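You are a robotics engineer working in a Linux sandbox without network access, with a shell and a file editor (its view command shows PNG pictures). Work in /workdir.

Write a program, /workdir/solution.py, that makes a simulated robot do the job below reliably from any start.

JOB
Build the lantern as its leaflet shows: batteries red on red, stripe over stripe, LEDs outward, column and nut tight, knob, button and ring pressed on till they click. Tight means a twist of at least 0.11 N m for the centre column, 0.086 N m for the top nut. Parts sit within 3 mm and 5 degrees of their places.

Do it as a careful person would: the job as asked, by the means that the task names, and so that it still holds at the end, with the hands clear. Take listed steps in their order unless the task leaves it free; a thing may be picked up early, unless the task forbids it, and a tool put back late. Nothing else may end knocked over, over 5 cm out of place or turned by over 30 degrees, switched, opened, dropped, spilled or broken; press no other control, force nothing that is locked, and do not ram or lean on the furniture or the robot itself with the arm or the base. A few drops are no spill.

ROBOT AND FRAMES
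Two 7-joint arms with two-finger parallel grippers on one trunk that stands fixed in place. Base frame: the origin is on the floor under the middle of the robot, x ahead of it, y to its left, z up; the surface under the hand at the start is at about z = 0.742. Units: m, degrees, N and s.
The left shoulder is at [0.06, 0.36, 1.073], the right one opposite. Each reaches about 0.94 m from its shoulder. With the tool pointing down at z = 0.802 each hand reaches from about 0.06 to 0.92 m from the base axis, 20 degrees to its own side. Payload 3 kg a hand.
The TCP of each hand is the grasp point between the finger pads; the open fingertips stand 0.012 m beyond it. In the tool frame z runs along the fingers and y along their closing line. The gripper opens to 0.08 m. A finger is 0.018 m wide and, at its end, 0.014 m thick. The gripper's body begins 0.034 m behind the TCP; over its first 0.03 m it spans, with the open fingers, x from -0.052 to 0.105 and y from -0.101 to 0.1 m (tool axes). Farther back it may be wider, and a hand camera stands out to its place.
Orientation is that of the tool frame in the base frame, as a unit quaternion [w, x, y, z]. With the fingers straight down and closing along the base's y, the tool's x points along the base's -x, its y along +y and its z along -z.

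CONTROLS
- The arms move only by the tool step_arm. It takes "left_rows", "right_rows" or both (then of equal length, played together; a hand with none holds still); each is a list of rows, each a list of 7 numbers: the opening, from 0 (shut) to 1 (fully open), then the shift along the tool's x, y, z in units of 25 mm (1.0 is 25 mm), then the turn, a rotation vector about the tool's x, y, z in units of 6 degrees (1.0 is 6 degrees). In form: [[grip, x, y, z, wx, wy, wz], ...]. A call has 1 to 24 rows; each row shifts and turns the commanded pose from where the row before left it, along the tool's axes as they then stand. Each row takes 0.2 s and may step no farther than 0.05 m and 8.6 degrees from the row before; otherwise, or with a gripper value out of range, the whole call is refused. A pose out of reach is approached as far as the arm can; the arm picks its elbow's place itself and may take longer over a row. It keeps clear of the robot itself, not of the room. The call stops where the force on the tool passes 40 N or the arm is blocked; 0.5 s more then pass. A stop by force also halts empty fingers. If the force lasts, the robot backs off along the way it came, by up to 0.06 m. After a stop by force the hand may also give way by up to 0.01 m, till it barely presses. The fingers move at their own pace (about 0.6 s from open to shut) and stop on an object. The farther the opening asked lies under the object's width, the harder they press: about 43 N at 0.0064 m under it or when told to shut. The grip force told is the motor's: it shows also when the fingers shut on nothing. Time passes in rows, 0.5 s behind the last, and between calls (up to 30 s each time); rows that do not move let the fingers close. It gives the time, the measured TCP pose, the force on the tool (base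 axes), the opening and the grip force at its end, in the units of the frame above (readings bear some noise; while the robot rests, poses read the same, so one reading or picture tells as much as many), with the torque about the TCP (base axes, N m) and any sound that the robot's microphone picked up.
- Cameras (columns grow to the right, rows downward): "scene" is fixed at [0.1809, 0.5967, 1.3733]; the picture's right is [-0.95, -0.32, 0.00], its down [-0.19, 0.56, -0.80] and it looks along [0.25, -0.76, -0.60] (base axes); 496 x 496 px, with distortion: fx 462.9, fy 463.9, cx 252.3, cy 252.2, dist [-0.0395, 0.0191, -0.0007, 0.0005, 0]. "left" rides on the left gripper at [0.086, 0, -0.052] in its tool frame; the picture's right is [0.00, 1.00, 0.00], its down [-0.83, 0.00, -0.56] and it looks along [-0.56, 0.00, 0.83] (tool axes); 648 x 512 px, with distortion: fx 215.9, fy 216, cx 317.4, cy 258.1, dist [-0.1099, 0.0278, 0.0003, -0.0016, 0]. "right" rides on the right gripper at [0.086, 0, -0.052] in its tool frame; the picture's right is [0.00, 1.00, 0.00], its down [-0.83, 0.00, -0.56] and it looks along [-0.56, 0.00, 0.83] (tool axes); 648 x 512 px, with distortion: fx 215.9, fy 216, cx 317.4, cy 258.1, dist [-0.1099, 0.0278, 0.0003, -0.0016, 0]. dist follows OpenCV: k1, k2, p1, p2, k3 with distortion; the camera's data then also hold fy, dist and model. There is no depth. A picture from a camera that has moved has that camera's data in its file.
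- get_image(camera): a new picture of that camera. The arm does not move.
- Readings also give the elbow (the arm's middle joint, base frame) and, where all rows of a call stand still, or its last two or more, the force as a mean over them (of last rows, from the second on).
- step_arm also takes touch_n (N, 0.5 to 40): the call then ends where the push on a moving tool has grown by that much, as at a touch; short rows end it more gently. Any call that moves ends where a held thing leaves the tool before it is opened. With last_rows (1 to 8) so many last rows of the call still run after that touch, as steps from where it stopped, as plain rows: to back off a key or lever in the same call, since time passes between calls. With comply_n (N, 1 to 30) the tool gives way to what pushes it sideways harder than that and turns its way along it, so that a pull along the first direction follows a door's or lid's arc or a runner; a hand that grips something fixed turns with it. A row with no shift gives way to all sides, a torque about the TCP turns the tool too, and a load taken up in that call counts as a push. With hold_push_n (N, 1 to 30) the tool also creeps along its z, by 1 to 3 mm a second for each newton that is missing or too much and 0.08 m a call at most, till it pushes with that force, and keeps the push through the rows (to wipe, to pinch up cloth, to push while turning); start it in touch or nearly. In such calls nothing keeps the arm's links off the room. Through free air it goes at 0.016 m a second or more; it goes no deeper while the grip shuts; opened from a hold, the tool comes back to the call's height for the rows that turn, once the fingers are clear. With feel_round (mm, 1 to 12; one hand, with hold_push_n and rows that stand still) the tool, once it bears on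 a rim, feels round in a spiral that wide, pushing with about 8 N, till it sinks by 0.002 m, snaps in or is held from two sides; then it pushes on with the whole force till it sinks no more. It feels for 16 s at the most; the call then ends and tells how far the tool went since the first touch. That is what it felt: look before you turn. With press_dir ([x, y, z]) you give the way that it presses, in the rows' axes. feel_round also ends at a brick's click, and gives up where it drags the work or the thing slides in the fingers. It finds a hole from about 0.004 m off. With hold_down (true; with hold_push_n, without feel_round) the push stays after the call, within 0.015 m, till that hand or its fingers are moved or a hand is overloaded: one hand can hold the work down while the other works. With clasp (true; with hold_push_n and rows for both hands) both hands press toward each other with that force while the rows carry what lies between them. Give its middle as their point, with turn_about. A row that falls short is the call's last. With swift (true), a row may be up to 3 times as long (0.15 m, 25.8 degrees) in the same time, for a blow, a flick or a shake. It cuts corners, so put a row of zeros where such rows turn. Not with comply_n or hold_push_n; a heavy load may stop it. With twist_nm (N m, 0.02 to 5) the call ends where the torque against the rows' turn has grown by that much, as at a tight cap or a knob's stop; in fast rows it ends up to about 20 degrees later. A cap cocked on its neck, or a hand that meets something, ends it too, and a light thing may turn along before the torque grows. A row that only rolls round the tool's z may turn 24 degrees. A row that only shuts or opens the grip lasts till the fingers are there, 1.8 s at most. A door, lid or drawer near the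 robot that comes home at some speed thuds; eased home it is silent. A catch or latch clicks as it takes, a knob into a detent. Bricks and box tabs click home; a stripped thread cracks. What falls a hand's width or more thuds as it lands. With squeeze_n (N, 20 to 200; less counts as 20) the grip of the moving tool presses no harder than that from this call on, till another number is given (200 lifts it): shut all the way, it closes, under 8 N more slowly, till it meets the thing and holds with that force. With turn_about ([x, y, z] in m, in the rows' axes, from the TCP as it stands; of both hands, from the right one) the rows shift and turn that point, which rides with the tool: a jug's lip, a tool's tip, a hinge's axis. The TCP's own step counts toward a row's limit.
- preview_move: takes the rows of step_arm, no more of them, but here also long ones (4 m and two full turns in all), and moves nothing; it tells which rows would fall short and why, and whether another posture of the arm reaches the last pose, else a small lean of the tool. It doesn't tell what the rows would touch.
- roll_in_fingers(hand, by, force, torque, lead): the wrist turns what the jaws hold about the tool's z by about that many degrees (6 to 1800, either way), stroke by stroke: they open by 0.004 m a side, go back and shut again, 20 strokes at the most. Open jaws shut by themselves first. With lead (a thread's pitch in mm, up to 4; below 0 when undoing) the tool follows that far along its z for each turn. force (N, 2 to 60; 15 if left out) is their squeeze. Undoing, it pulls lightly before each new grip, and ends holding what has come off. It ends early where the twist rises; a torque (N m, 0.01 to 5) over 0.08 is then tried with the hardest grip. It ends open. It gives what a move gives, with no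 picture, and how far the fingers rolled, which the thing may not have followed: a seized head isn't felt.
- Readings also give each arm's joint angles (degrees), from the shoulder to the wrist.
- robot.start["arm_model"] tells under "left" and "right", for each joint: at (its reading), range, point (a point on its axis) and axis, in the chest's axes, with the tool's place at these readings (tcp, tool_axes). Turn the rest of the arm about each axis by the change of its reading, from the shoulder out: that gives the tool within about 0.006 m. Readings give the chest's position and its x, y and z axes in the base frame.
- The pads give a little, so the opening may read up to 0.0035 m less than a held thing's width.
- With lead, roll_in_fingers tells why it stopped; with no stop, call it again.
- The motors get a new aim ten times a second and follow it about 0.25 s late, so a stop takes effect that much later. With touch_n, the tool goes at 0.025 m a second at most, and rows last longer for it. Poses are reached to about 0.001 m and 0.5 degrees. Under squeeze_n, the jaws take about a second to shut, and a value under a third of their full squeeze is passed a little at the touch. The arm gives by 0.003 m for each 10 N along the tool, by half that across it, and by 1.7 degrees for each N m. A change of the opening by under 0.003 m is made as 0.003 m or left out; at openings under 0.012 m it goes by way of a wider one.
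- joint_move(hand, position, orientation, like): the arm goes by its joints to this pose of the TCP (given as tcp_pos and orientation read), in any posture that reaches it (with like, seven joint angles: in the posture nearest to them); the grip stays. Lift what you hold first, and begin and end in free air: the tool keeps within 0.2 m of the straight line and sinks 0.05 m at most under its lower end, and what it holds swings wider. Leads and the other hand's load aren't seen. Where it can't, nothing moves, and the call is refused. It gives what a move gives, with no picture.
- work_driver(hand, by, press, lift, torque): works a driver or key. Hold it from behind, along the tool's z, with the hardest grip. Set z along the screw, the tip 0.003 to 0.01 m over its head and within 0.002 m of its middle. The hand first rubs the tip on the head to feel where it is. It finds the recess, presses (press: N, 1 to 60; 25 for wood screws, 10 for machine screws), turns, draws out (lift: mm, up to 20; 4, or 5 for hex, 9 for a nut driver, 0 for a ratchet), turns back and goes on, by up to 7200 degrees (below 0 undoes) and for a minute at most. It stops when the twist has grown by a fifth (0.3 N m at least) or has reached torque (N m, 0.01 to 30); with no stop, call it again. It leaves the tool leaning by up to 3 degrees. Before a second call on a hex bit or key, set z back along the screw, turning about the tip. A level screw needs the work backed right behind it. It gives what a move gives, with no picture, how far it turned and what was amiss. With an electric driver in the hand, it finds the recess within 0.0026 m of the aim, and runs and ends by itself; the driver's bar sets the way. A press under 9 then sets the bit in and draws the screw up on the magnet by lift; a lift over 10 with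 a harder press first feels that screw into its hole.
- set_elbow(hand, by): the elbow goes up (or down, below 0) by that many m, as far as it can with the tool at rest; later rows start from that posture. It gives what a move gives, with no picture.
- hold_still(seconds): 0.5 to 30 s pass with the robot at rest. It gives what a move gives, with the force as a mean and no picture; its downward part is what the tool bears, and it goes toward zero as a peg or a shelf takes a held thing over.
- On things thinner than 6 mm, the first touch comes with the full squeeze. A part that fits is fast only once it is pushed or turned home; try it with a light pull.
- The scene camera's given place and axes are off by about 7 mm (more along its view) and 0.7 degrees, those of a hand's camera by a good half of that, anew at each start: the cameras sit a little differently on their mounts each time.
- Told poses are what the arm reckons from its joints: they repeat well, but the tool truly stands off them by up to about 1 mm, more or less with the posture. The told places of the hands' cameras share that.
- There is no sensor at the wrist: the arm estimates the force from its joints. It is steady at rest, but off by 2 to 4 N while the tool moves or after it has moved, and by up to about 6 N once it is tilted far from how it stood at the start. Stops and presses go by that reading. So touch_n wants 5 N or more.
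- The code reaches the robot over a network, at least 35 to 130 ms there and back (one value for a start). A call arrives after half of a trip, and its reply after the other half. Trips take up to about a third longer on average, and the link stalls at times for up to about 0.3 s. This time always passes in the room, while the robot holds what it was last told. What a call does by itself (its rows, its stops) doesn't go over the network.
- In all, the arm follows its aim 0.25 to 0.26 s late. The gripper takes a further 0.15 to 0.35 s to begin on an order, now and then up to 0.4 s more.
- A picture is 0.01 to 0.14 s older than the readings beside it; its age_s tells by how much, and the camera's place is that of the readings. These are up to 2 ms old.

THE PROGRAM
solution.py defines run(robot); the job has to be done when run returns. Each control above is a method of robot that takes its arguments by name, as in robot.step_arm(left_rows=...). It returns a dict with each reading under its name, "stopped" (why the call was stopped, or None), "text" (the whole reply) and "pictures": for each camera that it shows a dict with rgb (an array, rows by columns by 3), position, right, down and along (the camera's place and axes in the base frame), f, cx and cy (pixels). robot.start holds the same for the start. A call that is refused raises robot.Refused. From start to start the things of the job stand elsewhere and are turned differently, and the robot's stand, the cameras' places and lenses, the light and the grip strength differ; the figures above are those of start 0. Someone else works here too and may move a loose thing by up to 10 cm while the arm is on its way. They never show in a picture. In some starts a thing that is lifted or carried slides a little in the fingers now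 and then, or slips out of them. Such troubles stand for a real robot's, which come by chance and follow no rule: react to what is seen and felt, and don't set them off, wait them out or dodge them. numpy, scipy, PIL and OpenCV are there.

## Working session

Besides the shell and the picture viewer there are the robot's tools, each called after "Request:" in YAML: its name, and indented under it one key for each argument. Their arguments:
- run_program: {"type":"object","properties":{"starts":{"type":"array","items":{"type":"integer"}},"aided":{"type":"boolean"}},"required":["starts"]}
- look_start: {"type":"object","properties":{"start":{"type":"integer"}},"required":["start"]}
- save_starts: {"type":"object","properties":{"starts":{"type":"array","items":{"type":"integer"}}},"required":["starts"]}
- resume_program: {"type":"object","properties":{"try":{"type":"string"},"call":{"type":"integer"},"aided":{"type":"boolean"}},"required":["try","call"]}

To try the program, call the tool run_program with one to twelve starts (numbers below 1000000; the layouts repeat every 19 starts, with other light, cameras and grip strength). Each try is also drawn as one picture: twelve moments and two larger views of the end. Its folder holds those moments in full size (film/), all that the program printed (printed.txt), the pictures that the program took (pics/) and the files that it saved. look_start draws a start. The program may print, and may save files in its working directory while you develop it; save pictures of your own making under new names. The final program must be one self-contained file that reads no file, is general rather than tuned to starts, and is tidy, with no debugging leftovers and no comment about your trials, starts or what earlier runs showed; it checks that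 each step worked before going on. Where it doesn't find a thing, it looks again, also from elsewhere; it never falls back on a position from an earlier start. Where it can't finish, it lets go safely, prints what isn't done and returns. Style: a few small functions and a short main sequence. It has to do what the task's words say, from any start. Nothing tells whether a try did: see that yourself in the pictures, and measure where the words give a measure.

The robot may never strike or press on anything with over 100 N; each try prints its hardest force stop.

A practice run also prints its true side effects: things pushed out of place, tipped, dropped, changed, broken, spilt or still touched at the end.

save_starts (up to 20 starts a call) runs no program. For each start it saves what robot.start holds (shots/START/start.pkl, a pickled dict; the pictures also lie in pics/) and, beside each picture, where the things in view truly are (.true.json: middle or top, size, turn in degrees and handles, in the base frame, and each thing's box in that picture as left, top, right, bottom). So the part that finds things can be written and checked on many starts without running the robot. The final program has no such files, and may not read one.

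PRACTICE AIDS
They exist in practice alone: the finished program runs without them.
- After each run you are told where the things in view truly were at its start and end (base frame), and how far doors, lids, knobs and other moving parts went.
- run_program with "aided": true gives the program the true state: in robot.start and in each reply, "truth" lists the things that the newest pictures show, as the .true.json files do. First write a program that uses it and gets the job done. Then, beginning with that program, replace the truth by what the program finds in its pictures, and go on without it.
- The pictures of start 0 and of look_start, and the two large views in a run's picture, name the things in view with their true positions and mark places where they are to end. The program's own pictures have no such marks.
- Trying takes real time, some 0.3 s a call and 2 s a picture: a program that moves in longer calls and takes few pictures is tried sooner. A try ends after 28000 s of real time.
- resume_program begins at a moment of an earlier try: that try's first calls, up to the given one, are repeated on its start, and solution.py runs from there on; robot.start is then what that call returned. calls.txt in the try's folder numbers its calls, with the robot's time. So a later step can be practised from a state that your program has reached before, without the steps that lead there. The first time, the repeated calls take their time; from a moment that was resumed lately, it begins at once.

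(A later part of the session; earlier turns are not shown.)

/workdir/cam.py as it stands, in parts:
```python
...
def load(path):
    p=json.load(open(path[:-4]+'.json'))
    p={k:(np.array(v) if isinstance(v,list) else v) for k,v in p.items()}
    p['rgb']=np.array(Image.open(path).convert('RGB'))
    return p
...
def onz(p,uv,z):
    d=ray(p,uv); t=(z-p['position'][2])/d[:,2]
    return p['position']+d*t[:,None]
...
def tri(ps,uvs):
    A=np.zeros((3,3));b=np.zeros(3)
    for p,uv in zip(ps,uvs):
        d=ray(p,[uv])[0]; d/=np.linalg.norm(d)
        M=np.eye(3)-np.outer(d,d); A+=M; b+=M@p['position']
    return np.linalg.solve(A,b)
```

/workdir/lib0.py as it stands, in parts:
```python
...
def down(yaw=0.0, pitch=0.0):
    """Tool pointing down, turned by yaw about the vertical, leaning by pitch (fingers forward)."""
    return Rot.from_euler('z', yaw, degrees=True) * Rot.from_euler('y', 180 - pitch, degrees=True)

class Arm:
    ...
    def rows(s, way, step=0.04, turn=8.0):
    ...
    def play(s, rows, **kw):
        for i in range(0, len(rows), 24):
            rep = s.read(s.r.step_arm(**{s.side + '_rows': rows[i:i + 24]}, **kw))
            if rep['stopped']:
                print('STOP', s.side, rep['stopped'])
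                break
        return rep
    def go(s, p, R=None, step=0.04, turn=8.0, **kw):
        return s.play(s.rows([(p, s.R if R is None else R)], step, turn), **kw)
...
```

View /workdir/tmp/a.png

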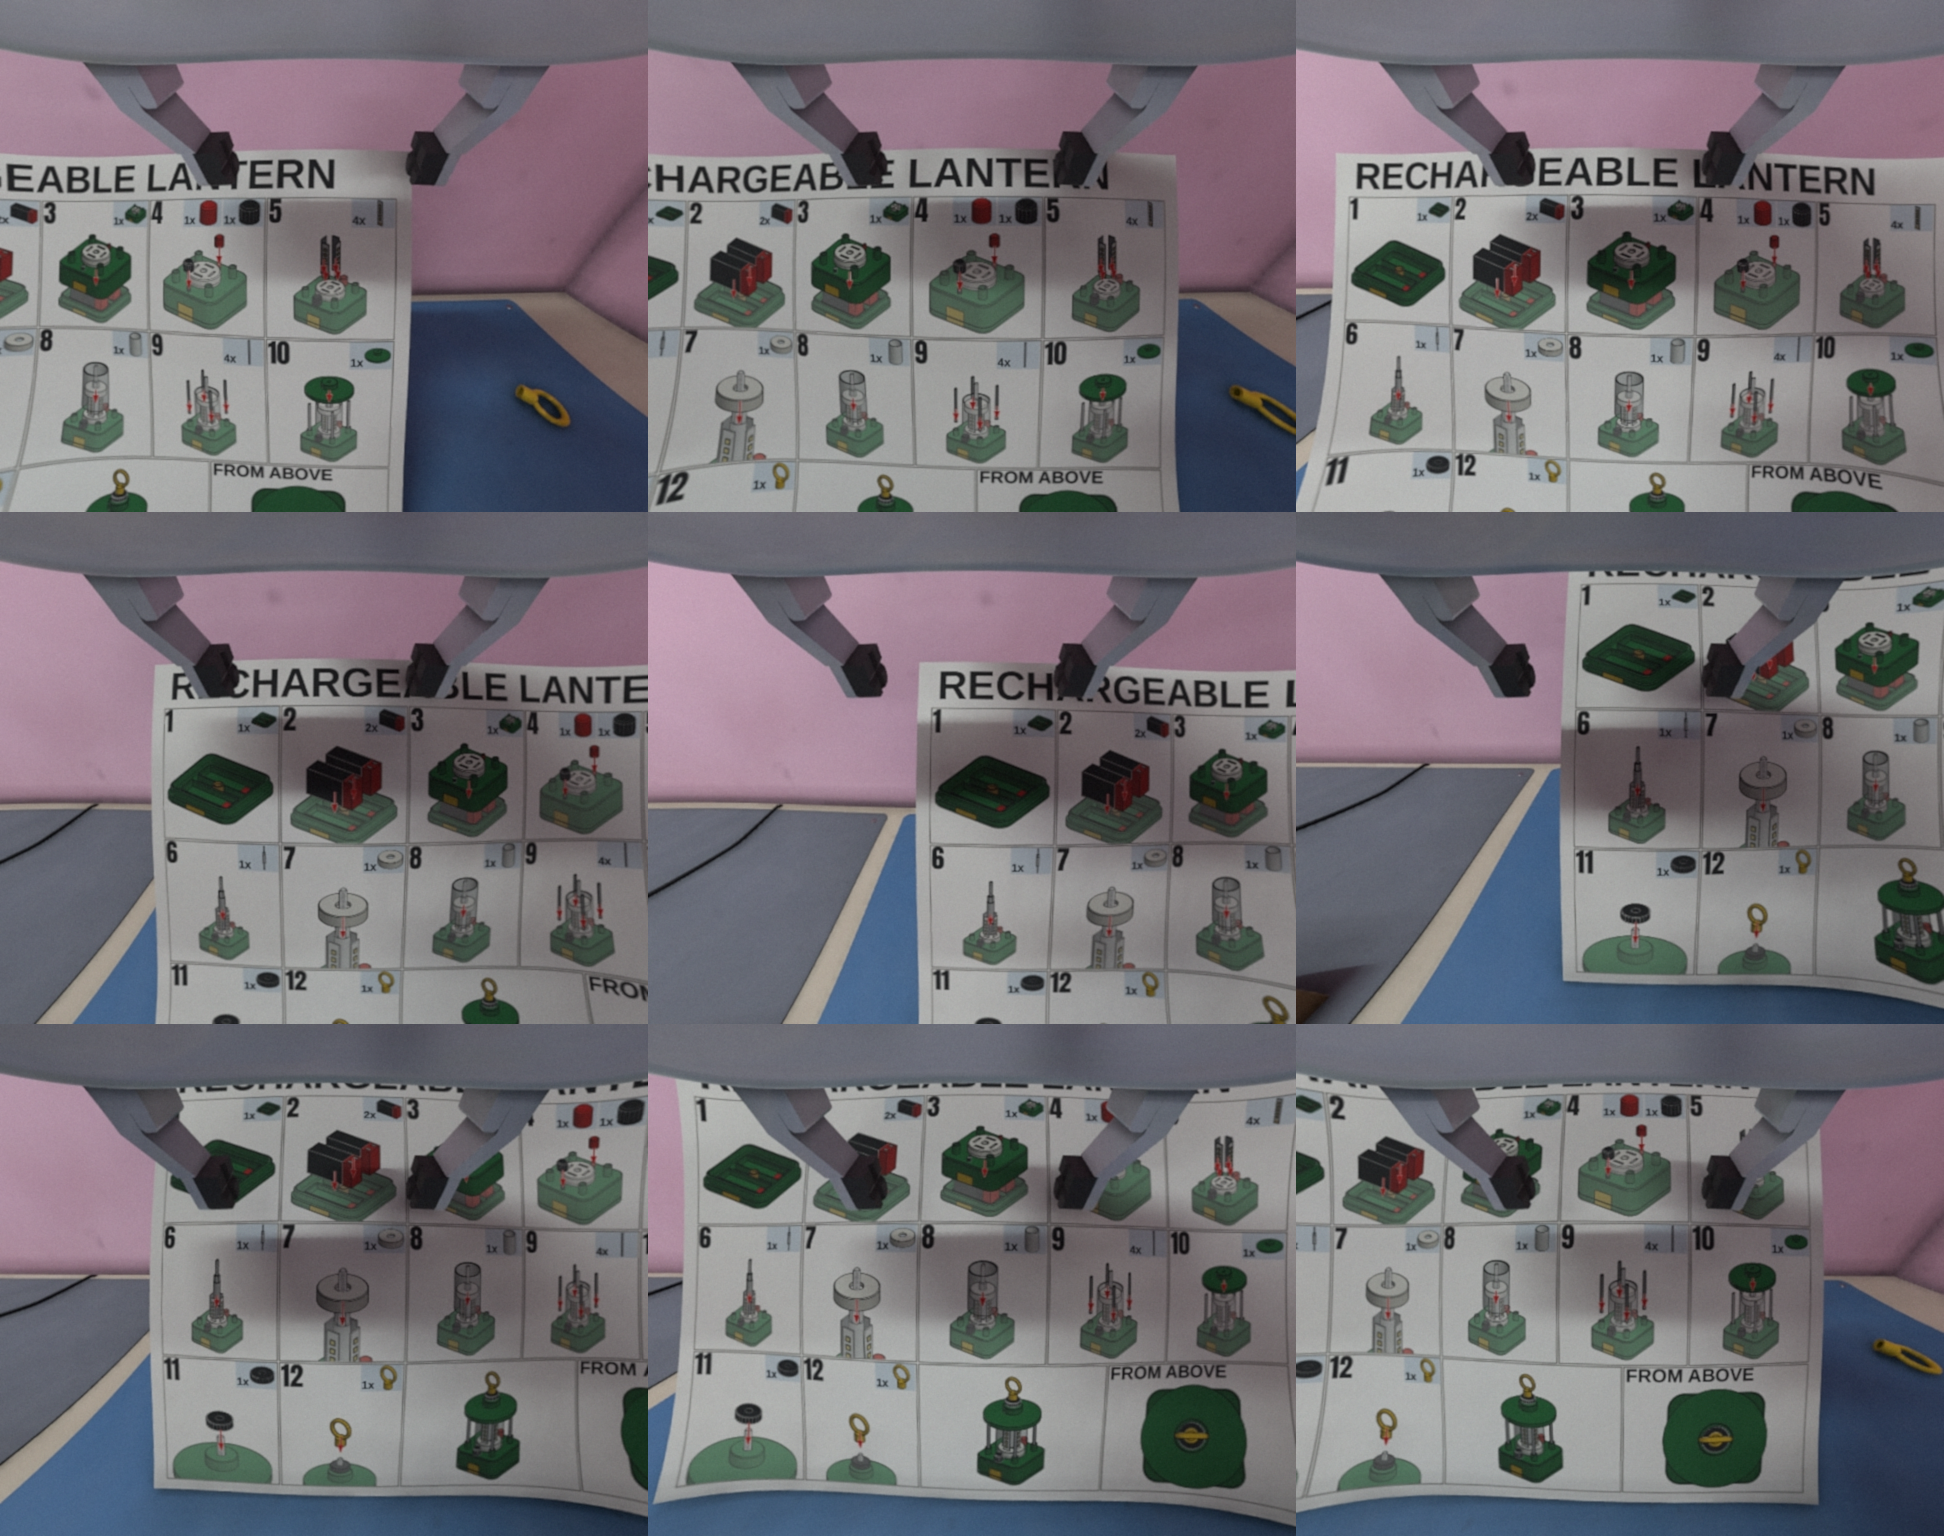

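```bash
cd /workdir; python3 -c "
from cam import *
import glob
fs=sorted(glob.glob('runs/003_start0/pics/0*_right.png'))[1:]
ims=[np.array(Image.open(f))[::-1,::-1] for f in fs]
def up(a,s=4): 
    a=a.astype(float); a=np.clip((a/170)**0.7*255,0,255).astype('uint8')
    return cv2.resize(a,None,fx=s,fy=s,interpolation=cv2.INTER_CUBIC)
Image.fromarray(np.vstack([up(ims[2][190:470,40:360],3),up(ims[0][190:470,100:420],3)])).save('tmp/a.png')
Image.fromarray(up(ims[7][330:480,30:620],3)).save('tmp/b.png')
"
```

```text
(no output)
```

View /workdir/tmp/a.png

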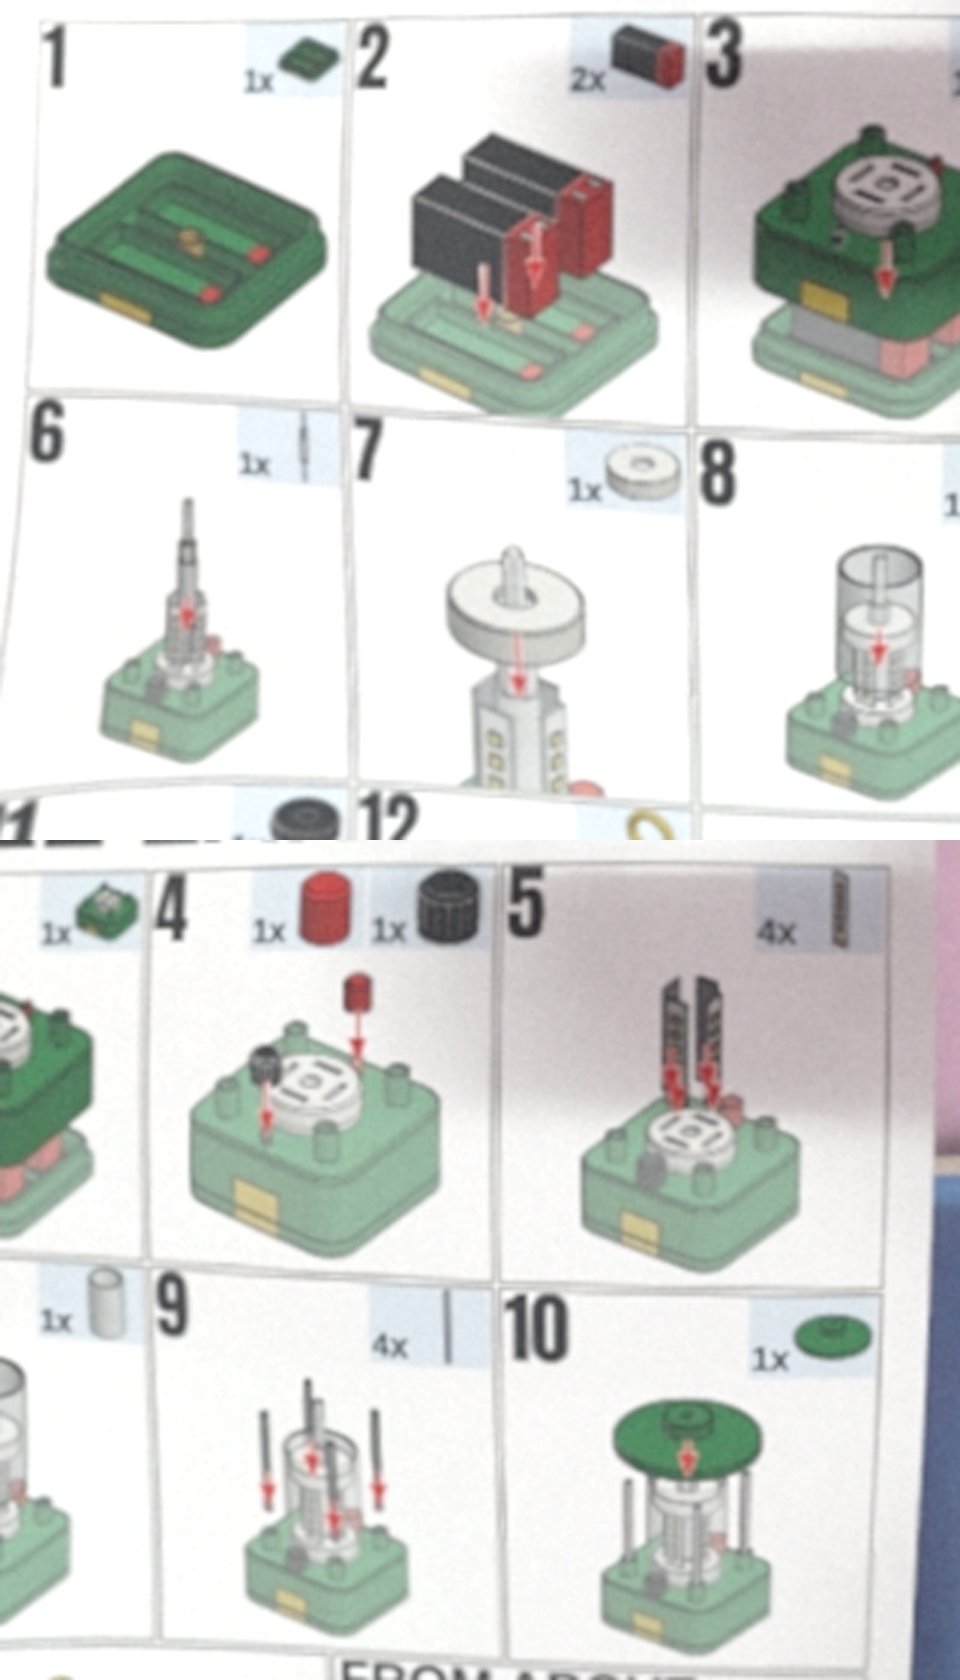

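View /workdir/tmp/b.png

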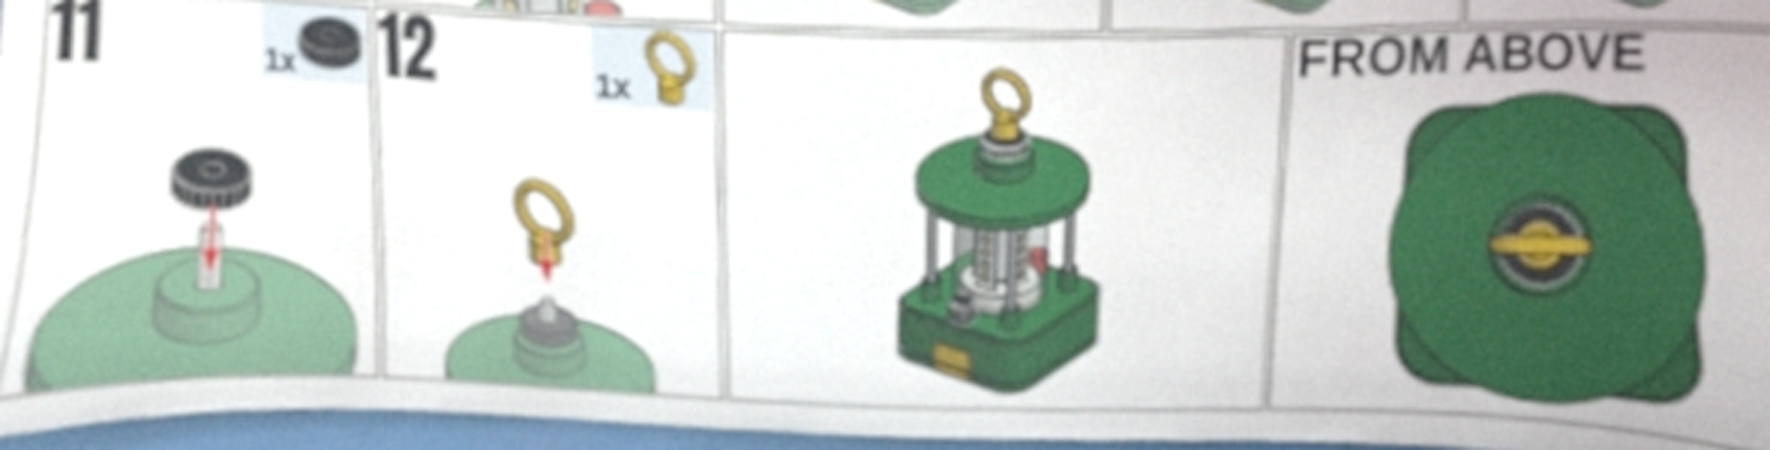

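```bash
cd /workdir; python3 -c "
from cam import *
r=load('shots/0/pics/000_right.png'); l=load('shots/0/pics/000_left.png'); s=load('shots/0/pics/000_scene.png')
print('nut',onz(r,[(395,165)],0.75)); print('button',onz(l,[(149,83)],0.75)); print('ring',onz(r,[(272,293)],0.746))
print('col',tri([r,s],[(233,297),(224,124)]))
"
cat > exp2.py <<'EOF'
CAM=np.array([0.086,0,-0.052]); AL=np.array([-0.56,0,0.83]); AL/=np.linalg.norm(AL)
def view(A, target, yaw, pitch, dist, name):
    Rr = down(yaw, pitch)
    c = np.array(target) - Rr.apply(AL) * dist
    p = c - Rr.apply(CAM)
    hi = max(A.p[2], p[2])
    A.play(A.rows([([A.p[0],A.p[1],hi], A.R), ([p[0],p[1],hi], Rr), (p, Rr)]))
    rep = A.r.get_image(camera=A.side)
    print(name, yaw, pitch, np.round(A.p - p, 4), A.q, [ (t['name'],t['centre'],t['size'],t['yaw']) for t in rep.get('truth', []) if t['name'] not in SEEN])
    for t in rep.get('truth', []): SEEN.add(t['name'])
SEEN=set()
def run(robot):
    L, R = Arm(robot, 'left'), Arm(robot, 'right')
    print(robot.start['truth'])
    L.go([0.4, 0.4, 1.05], down())
    view(R, [0.55,-0.152,0.755], 0, -34, 0.13, 'base')
    view(R, [0.55,-0.152,0.755], 0, 0, 0.13, 'base')
    view(R, [0.55,-0.152,0.755], 80, 0, 0.14, 'base')
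    view(R, [0.55,-0.152,0.755], -68, 0, 0.14, 'base')
    view(R, [0.55,-0.152,0.755], 22, 25, 0.16, 'base')
    view(R, [0.427,-0.167,0.777], 0, -34, 0.13, 'bat')
    view(R, [0.427,-0.167,0.777], 0, 0, 0.13, 'bat')
    view(R, [0.50,-0.25,0.75], 0, -34, 0.13, 'nut')
    view(R, [0.50,-0.25,0.75], 0, 0, 0.13, 'nut')
    view(R, [0.36,-0.15,0.75], 0, 0, 0.14, 'button')
    view(R, [0.349,-0.345,0.756], 0, -34, 0.12, 'ret')
    view(R, [0.349,-0.345,0.756], 0, 0, 0.12, 'ret')
    view(R, [0.501,-0.361,0.77], 0, -34, 0.16, 'hood')
    view(R, [0.501,-0.361,0.77], 0, 0, 0.14, 'hood')
    R.go([0.45,-0.4,1.0],down())
    view(R, [0.532,-0.536,0.834], 0, -34, 0.16, 'globe')
    view(R, [0.532,-0.536,0.81], 0, 0, 0.2, 'globe')
    view(R, [0.615,-0.40,0.83], 0, 30, 0.2, 'rods')
    R.go([0.5,-0.4,1.05],down())
    view(R, [0.615,-0.44,0.83], 0, 0, 0.26, 'rods')
    view(R, [0.615,-0.44,0.83], 0, -34, 0.26, 'rods')
    R.go([0.77,-0.47,1.05],down())
    view(R, [0.77,-0.47,0.75], 0, 0, 0.32, 'ring')
    R.go([0.45,-0.4,1.05],down())
    view(L, [0.337,0.119,0.794], 0, -34, 0.13, 'deck')
    view(L, [0.337,0.119,0.794], 0, 0, 0.13, 'deck')
    view(L, [0.337,0.119,0.78], -53, 20, 0.16, 'deck')
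    view(L, [0.337,0.119,0.794], -90, 0, 0.13, 'deck')
    view(L, [0.337,0.119,0.794], -143, 0, 0.13, 'deck')
    view(L, [0.49,0.056,0.75], 0, -34, 0.14, 'knob')
    view(L, [0.49,0.056,0.75], 0, 0, 0.13, 'knob')
    L.go([0.45,0.1,0.95],down())
    view(L, [0.589,0.105,0.79], 0, 30, 0.16, 'boards')
    view(L, [0.589,0.105,0.81], 0, 0, 0.14, 'boards')
    view(L, [0.589,0.105,0.81], 0, -34, 0.15, 'boards')
    view(L, [0.589,0.168,0.81], -90, 0, 0.14, 'boards')
    L.go([0.4, 0.4, 1.05], down())
EOF
cat lib0.py exp2.py > solution.py
```

```text
nut [[ 0.49928463 -0.25340279  0.75      ]]
button [[ 0.34830582 -0.1485838   0.75      ]]
ring [[ 0.77636178 -0.48058877  0.746     ]]
col [ 0.61590138 -0.47662816  0.92623654]
```

Request:
run_program:
  starts: [0]
  aided: true

```text
start 0: the program ran to its end; ended at 96 s after 69 calls; force stops 0; side effects: none; picture: runs/004_start0/film.png
truly, at the start (base frame, m): lantern base middle [0.55, -0.152, 0.752], turned 22.0 degrees; battery middle [0.348, -0.056, 0.759], turned -165.0 degrees; battery middle [0.427, -0.167, 0.759], turned -133.0 degrees; lantern deck middle [0.337, 0.119, 0.768], turned 37.0 degrees; led board middle [0.591, 0.168, 0.783], turned -90.0 degrees; led board middle [0.589, 0.126, 0.783], turned -90.0 degrees; led board middle [0.589, 0.084, 0.783], turned -90.0 degrees; led board middle [0.589, 0.042, 0.783], turned -90.0 degrees; guard rod middle [0.615, -0.31, 0.794], turned -90.0 degrees; guard rod middle [0.615, -0.352, 0.794], turned -90.0 degrees; guard rod middle [0.615, -0.394, 0.794], turned -90.0 degrees; guard rod middle [0.615, -0.436, 0.794], turned -90.0 degrees; board retainer middle [0.349, -0.345, 0.749], turned 29.0 degrees; clear globe middle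 [0.532, -0.536, 0.788], turned 29.0 degrees; lantern hood middle [0.501, -0.361, 0.756], turned -159.0 degrees; dimmer knob middle [0.49, 0.056, 0.749], turned -153.0 degrees
truly, at the end (base frame, m): lantern base middle [0.55, -0.152, 0.752], turned 22.0 degrees; battery middle [0.348, -0.056, 0.759], turned -165.0 degrees; battery middle [0.427, -0.167, 0.759], turned -133.0 degrees; lantern deck middle [0.337, 0.119, 0.768], turned 37.0 degrees; led board middle [0.591, 0.168, 0.783], turned -90.0 degrees; led board middle [0.589, 0.126, 0.783], turned -90.0 degrees; led board middle [0.589, 0.084, 0.783], turned -90.0 degrees; led board middle [0.588, 0.042, 0.783], turned -90.0 degrees; guard rod middle [0.615, -0.31, 0.794], turned -90.0 degrees; guard rod middle [0.615, -0.352, 0.794], turned -90.0 degrees; guard rod middle [0.615, -0.394, 0.794], turned -90.0 degrees; guard rod middle [0.615, -0.436, 0.794], turned -90.0 degrees; board retainer middle [0.349, -0.345, 0.749], turned 29.0 degrees; clear globe middle [0.532, -0.536, 0.788], turned 29.0 degrees; lantern hood middle [0.501, -0.361, 0.756], turned -159.0 degrees; dimmer knob middle [0.49, 0.056, 0.749], turned -153.0 degrees
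, 4.6, 127.8, -4.4, 27.4, 25.7] []
base 80 0 [ 0.0002  0.0008 -0.0007] [2.1, 25.0, 20.0, 129.3, -17.6, 27.8, -44.2] []
base -68 0 [-0.0003 -0.0004  0.0001] [30.7, 23.0, -7.9, 130.6, 6.7, 26.7, 85.3] []
base 22 25 [ 0.0001  0.0008 -0.0001] [41.0, 21.9, -25.1, 148.2, -37.3, -16.8, 36.2] []
bat 0 -34 [0.0003 0.     0.0001] [-11.9, 31.4, 33.1, 121.9, -4.9, 63.9, 25.5] []
bat 0 0 [-0.0005 -0.0004  0.0002] [-7.5, 10.5, 31.4, 151.1, -16.2, 20.4, 38.7] []
nut 0 -34 [ 0.0001  0.0003 -0.0004] [-14.2, 39.5, 26.4, 110.0, -10.8, 68.3, 18.7] []
nut 0 0 [ 0.     -0.0001  0.0002] [-13.0, 19.7, 23.0, 142.4, -21.7, 20.7, 29.3] []
button 0 0 [-0.0002 -0.0001  0.    ] [-0.7, 8.2, 30.7, 160.0, -17.7, 13.6, 47.1] []
ret 0 -34 [0.0008 0.0001 0.0003] [-25.6, 20.8, 25.5, 143.4, -10.5, 52.5, 10.1] []
ret 0 0 [0.0005 0.0001 0.0001] [-26.2, 3.6, 24.9, 170.6, -13.9, 6.7, 12.6] []
hood 0 -34 [-0.0007 -0.0002  0.0003] [-26.2, 31.8, 27.7, 113.2, -13.4, 73.3, 9.9] []
hood 0 0 [0.0002 0.0003 0.0002] [-30.8, 12.8, 28.1, 146.7, -16.5, 22.8, 11.9] []
globe 0 -34 [-0.0001 -0.0002  0.0005] [-37.4, 33.1, 25.3, 98.5, -20.0, 85.9, -3.9] []
globe 0 0 [-0.0007 -0.0006  0.0001] [-49.9, 2.2, 28.2, 140.7, -1.7, 37.6, -20.4] []
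rods 0 30 [0.0004 0.0001 0.0002] [-38.8, 5.8, 46.6, 146.2, 88.0, -7.5, -83.5] []
rods 0 0 [ 0.0001  0.0006 -0.    ] [-82.8, -6.6, 73.1, 133.0, 8.7, 49.6, -15.8] []
rods 0 -34 [-0.0006 -0.0001 -0.0002] [-38.6, 47.4, 50.1, 72.5, -29.8, 109.2, 10.6] []
ring 0 0 [ 0.0003 -0.0015  0.    ] [-61.7, 34.5, 58.8, 106.4, -34.6, 58.8, 11.5] []
deck 0 -34 [ 0.0012  0.0004 -0.0003] [27.7, 17.1, 2.8, 134.8, 18.3, 59.6, 17.0] []
deck 0 0 [-0.0002  0.0006  0.0001] [34.3, -0.4, 5.4, 160.4, -0.5, 20.1, 40.4] []
deck -53 20 [ 0.0022  0.0006 -0.001 ] [100.5, -5.0, -76.8, 174.9, -34.9, -12.1, 4.6] []
deck -90 0 [ 0.0009  0.0002 -0.0006] [128.8, -17.0, -95.4, 158.0, -36.8, 26.2, -23.4] []
deck -143 0 [ 0.0009 -0.0001  0.0003] [124.3, -25.5, -93.0, 158.5, -54.1, 31.5, -62.4] []
knob 0 -34 [-0.0005 -0.0002 -0.0001] [160.2, -65.9, -120.7, 95.3, -35.0, 79.4, 51.2] []
knob 0 0 [-0.0003 -0.0003 -0.0004] [153.7, -48.4, -121.1, 124.2, -62.4, 46.1, 74.6] []
boards 0 30 [-0.0008 -0.0007  0.0002] [144.7, -36.3, -118.1, 133.1, -100.3, 38.4, 103.3] []
boards 0 0 [-0.0001  0.0005  0.0001] [144.6, -51.2, -112.8, 113.5, -57.5, 58.2, 60.5] []
boards 0 -34 [-0.0005 -0.0005  0.    ] [162.5, -68.2, -117.8, 73.0, -36.2, 96.8, 42.7] []
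boards -90 0 [0.0007 0.0003 0.0004] [130.8, -63.3, -101.8, 118.2, -70.5, 68.2, -27.6] []
```

```bash
cd /workdir; head -c 1500 runs/004_start0/printed.txt; echo; ls runs/004_start0/pics | grep -v json | tr '\n' ' '; ls runs/004_start0/pics | grep true | head -3
cat > mont.py <<'EOF'
import sys,glob,numpy as np,cv2
from PIL import Image
def mont(fs,out,cols=3,crop=None,s=1,gamma=0.75):
    ims=[]
    for f in fs:
        a=np.array(Image.open(f).convert('RGB')) if isinstance(f,str) else f
        if crop: a=a[crop[1]:crop[3],crop[0]:crop[2]]
        a=np.clip((a/220.)**gamma*255,0,255).astype('uint8')
        if s!=1: a=cv2.resize(a,None,fx=s,fy=s,interpolation=cv2.INTER_CUBIC)
        a=np.ascontiguousarray(a)
        if isinstance(f,str): cv2.putText(a,f.split('/')[-1][:-4],(3,14),0,0.5,(255,255,0),1)
        ims.append(a)
    h=max(a.shape[0] for a in ims); w=max(a.shape[1] for a in ims)
    rows=(len(ims)+cols-1)//cols
    W=np.zeros((rows*h,cols*w,3),'uint8')
    for i,a in enumerate(ims): W[i//cols*h:i//cols*h+a.shape[0],i%cols*w:i%cols*w+a.shape[1]]=a
    Image.fromarray(W).save(out)
def pics(run): return [f for f in sorted(glob.glob(f'runs/{run}*/pics/*.png'),key=lambda f:int(f.split('/')[-1].split('_')[0])) if not f.split('/')[-1].startswith('000')]
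EOF
python3 -c "
from mont import *
fs=pics('004')
mont(fs[:6],'tmp/a.png',3,(190,140,450,380),2.5)
mont(fs[20:25]+fs[6:7],'tmp/b.png',3,(190,140,450,380),2.5)
"
```

```text
[{'name': 'lantern base', 'centre': [0.55, -0.152, 0.752], 'size': [0.1, 0.1, 0.02], 'yaw': 22.0, 'tilt': 0, 'foot_top_z': [0.742, 0.762]}, {'name': 'battery', 'centre': [0.348, -0.056, 0.759], 'size': [0.065, 0.022, 0.035], 'yaw': -165.0, 'tilt': 0, 'foot_top_z': [0.742, 0.777]}, {'name': 'battery', 'centre': [0.427, -0.167, 0.759], 'size': [0.065, 0.022, 0.035], 'yaw': -133.0, 'tilt': 0, 'foot_top_z': [0.742, 0.777]}, {'name': 'lantern deck', 'centre': [0.337, 0.119, 0.768], 'size': [0.1, 0.1, 0.052], 'yaw': 37.0, 'tilt': 0, 'foot_top_z': [0.742, 0.794]}, {'name': 'led board', 'centre': [0.591, 0.168, 0.783], 'size': [0.014, 0.002, 0.07], 'yaw': -90.0, 'tilt': 2, 'foot_top_z': [0.748, 0.818]}, {'name': 'led board', 'centre': [0.589, 0.126, 0.783], 'size': [0.014, 0.002, 0.07], 'yaw': -90.0, 'tilt': 2, 'foot_top_z': [0.748, 0.818]}, {'name': 'led board', 'centre': [0.589, 0.084, 0.783], 'size': [0.014, 0.002, 0.07], 'yaw': -90.0, 'tilt': 2, 'foot_top_z': [0.748, 0.818]}, {'name': 'led board', 'centre': [0.589, 0.042, 0.783], 'size': [0.014, 0.002, 0.07], 'yaw': -90.0, 'tilt': 2, 'foot_top_z': [0.748, 0.818]}, {'name': 'guard rod', 'centre': [0.615, -0.31, 0.794], 'size': [0.006, 0.006, 0.091], 'yaw': -90.0, 'tilt': 0, 'foot_top_z': [0.748, 0.839]}, {'name': 'guard rod', 'centre': [0.615, -0.352, 0.794], 'size': [0.006, 0.006, 0.091], 'yaw': -90.0, 'tilt': 0, 'foot_top_z': [0.748, 0.839]}, {'name': 'guard rod', 'centre': [0.615, -0.394, 0.794], 'size': [0.006, 0.006, 0.091], 
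000_left.png 000_right.png 000_scene.png 004_right.png 006_right.png 009_right.png 011_right.png 014_right.png 016_right.png 018_right.png 021_right.png 023_right.png 026_right.png 028_right.png 030_right.png 033_right.png 035_right.png 039_right.png 041_right.png 043_right.png 047_right.png 049_right.png 053_right.png 057_left.png 059_left.png 062_left.png 064_left.png 066_left.png 069_left.png 071_left.png 075_left.png 077_left.png 079_left.png 082_left.png 
```

View /workdir/tmp/a.png

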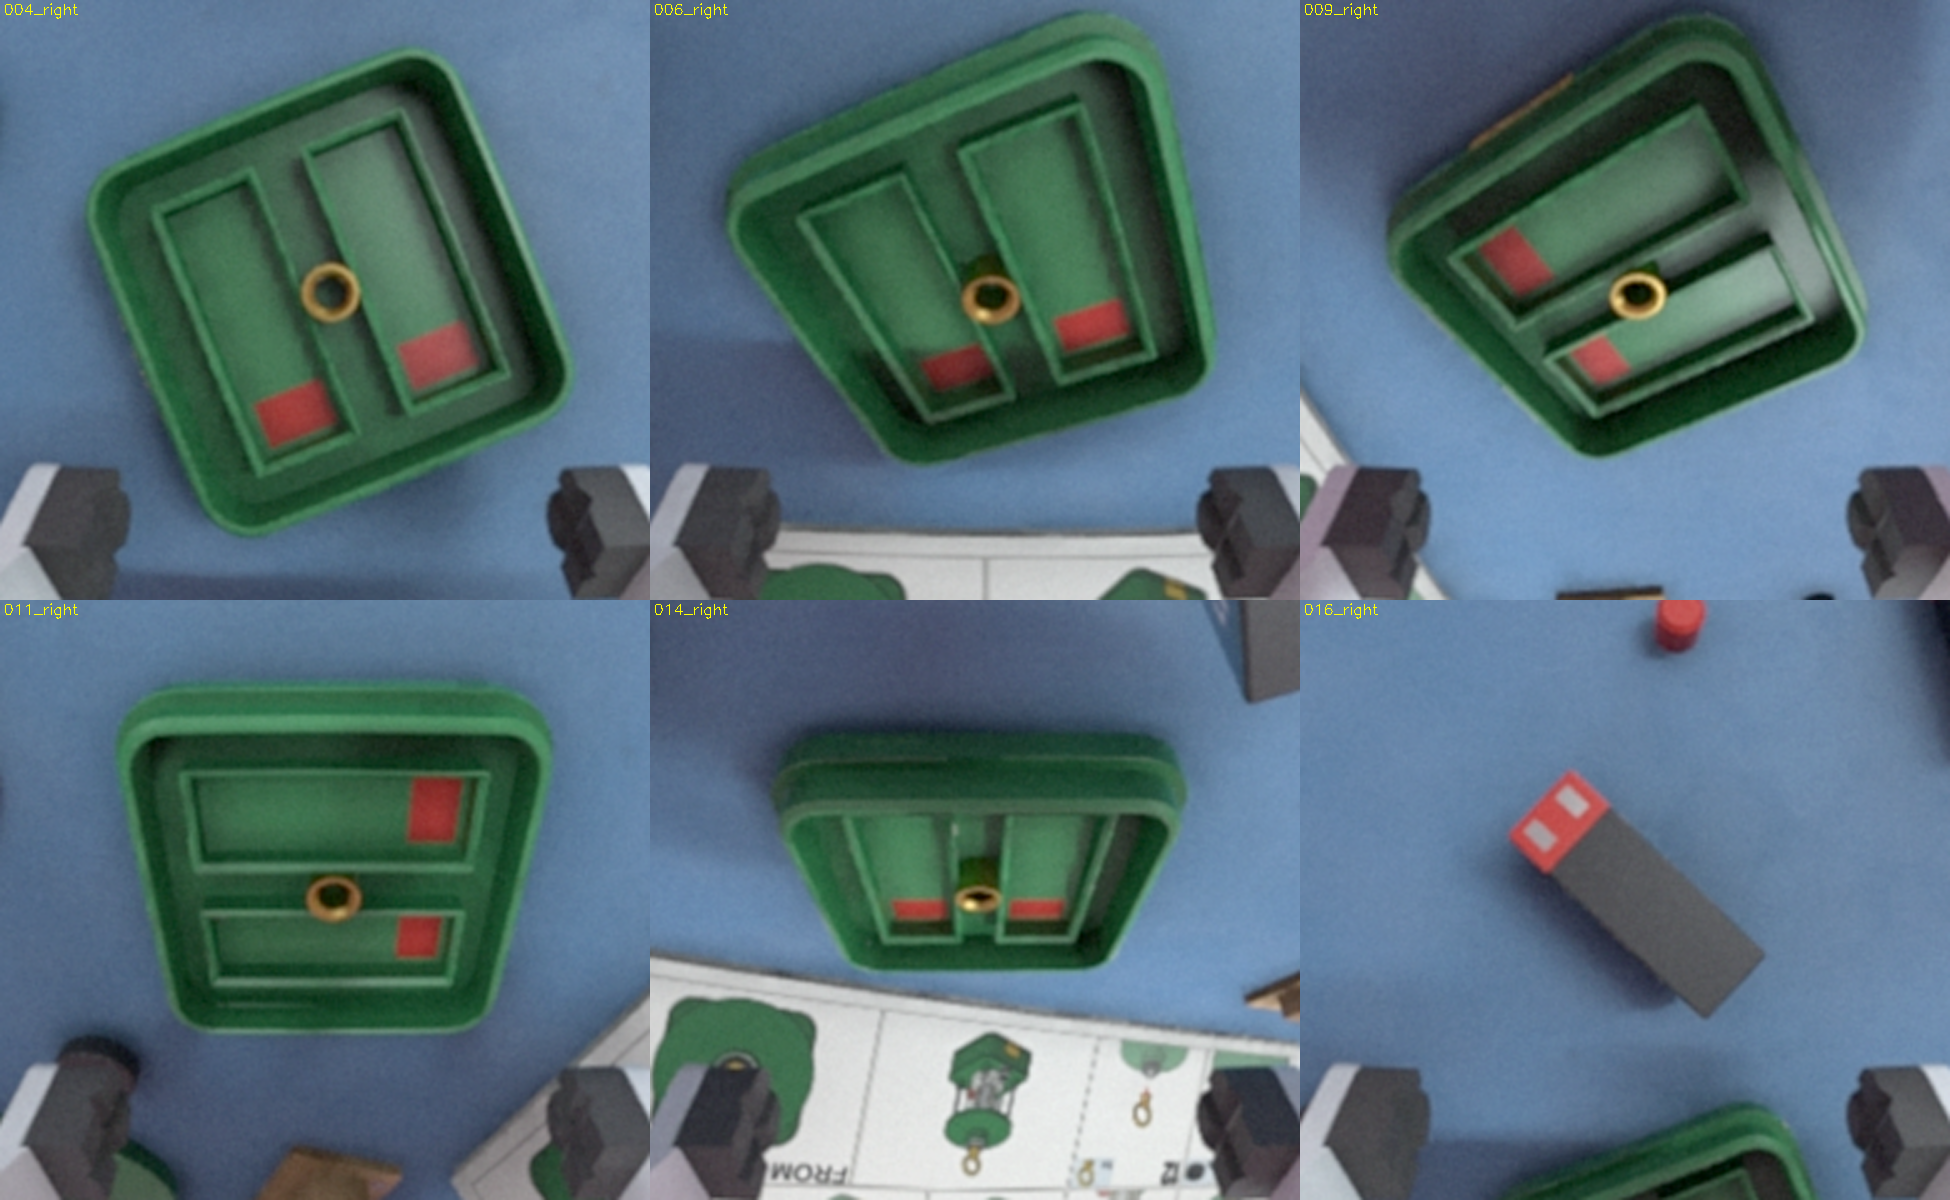

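View /workdir/tmp/b.png

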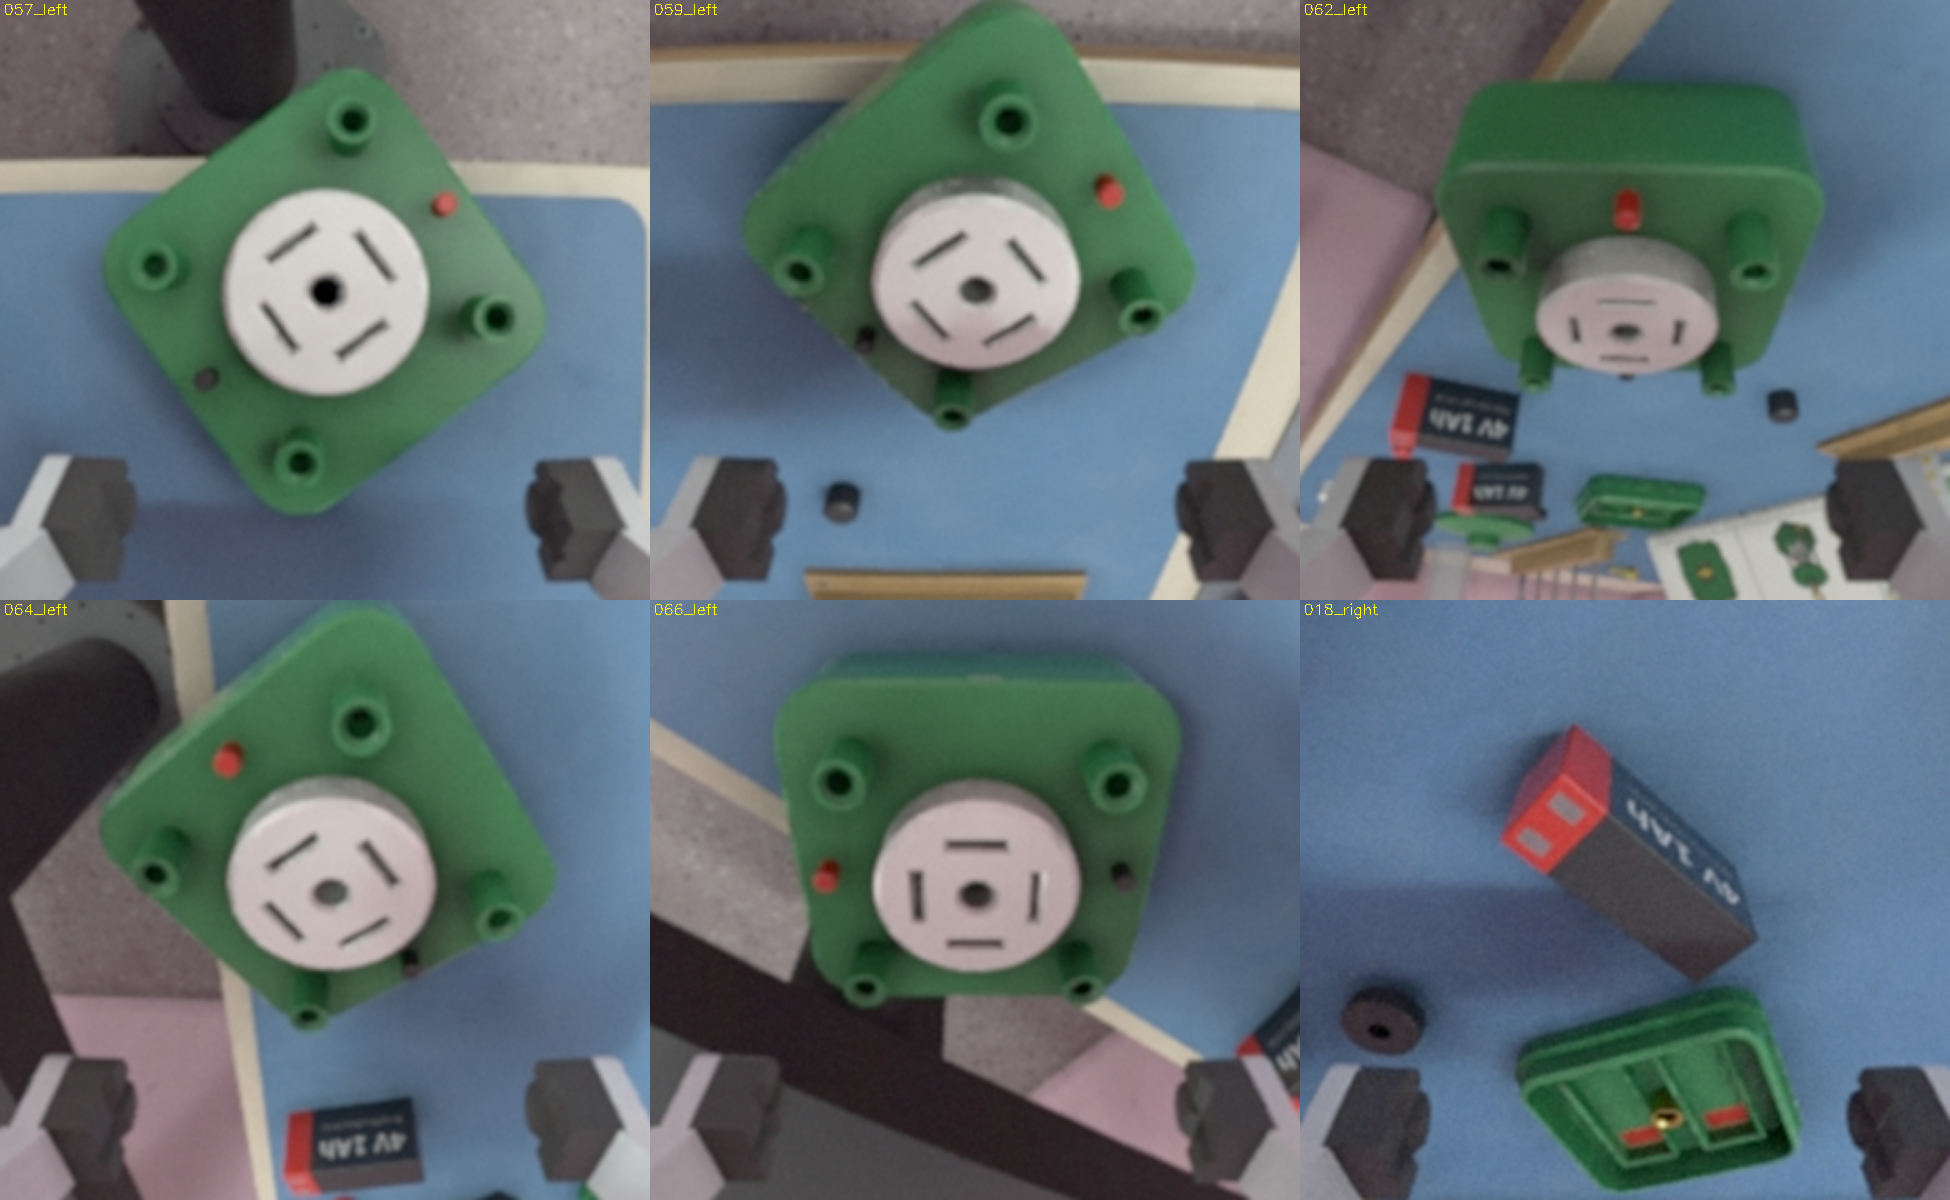

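```bash
cd /workdir; python3 -c "
from mont import *
fs=pics('004')
mont(fs[7:16],'tmp/a.png',3,(210,160,430,360),3)
mont(fs[16:20]+fs[27:],'tmp/b.png',3,None,1)
"
```

```text
(no output)
```

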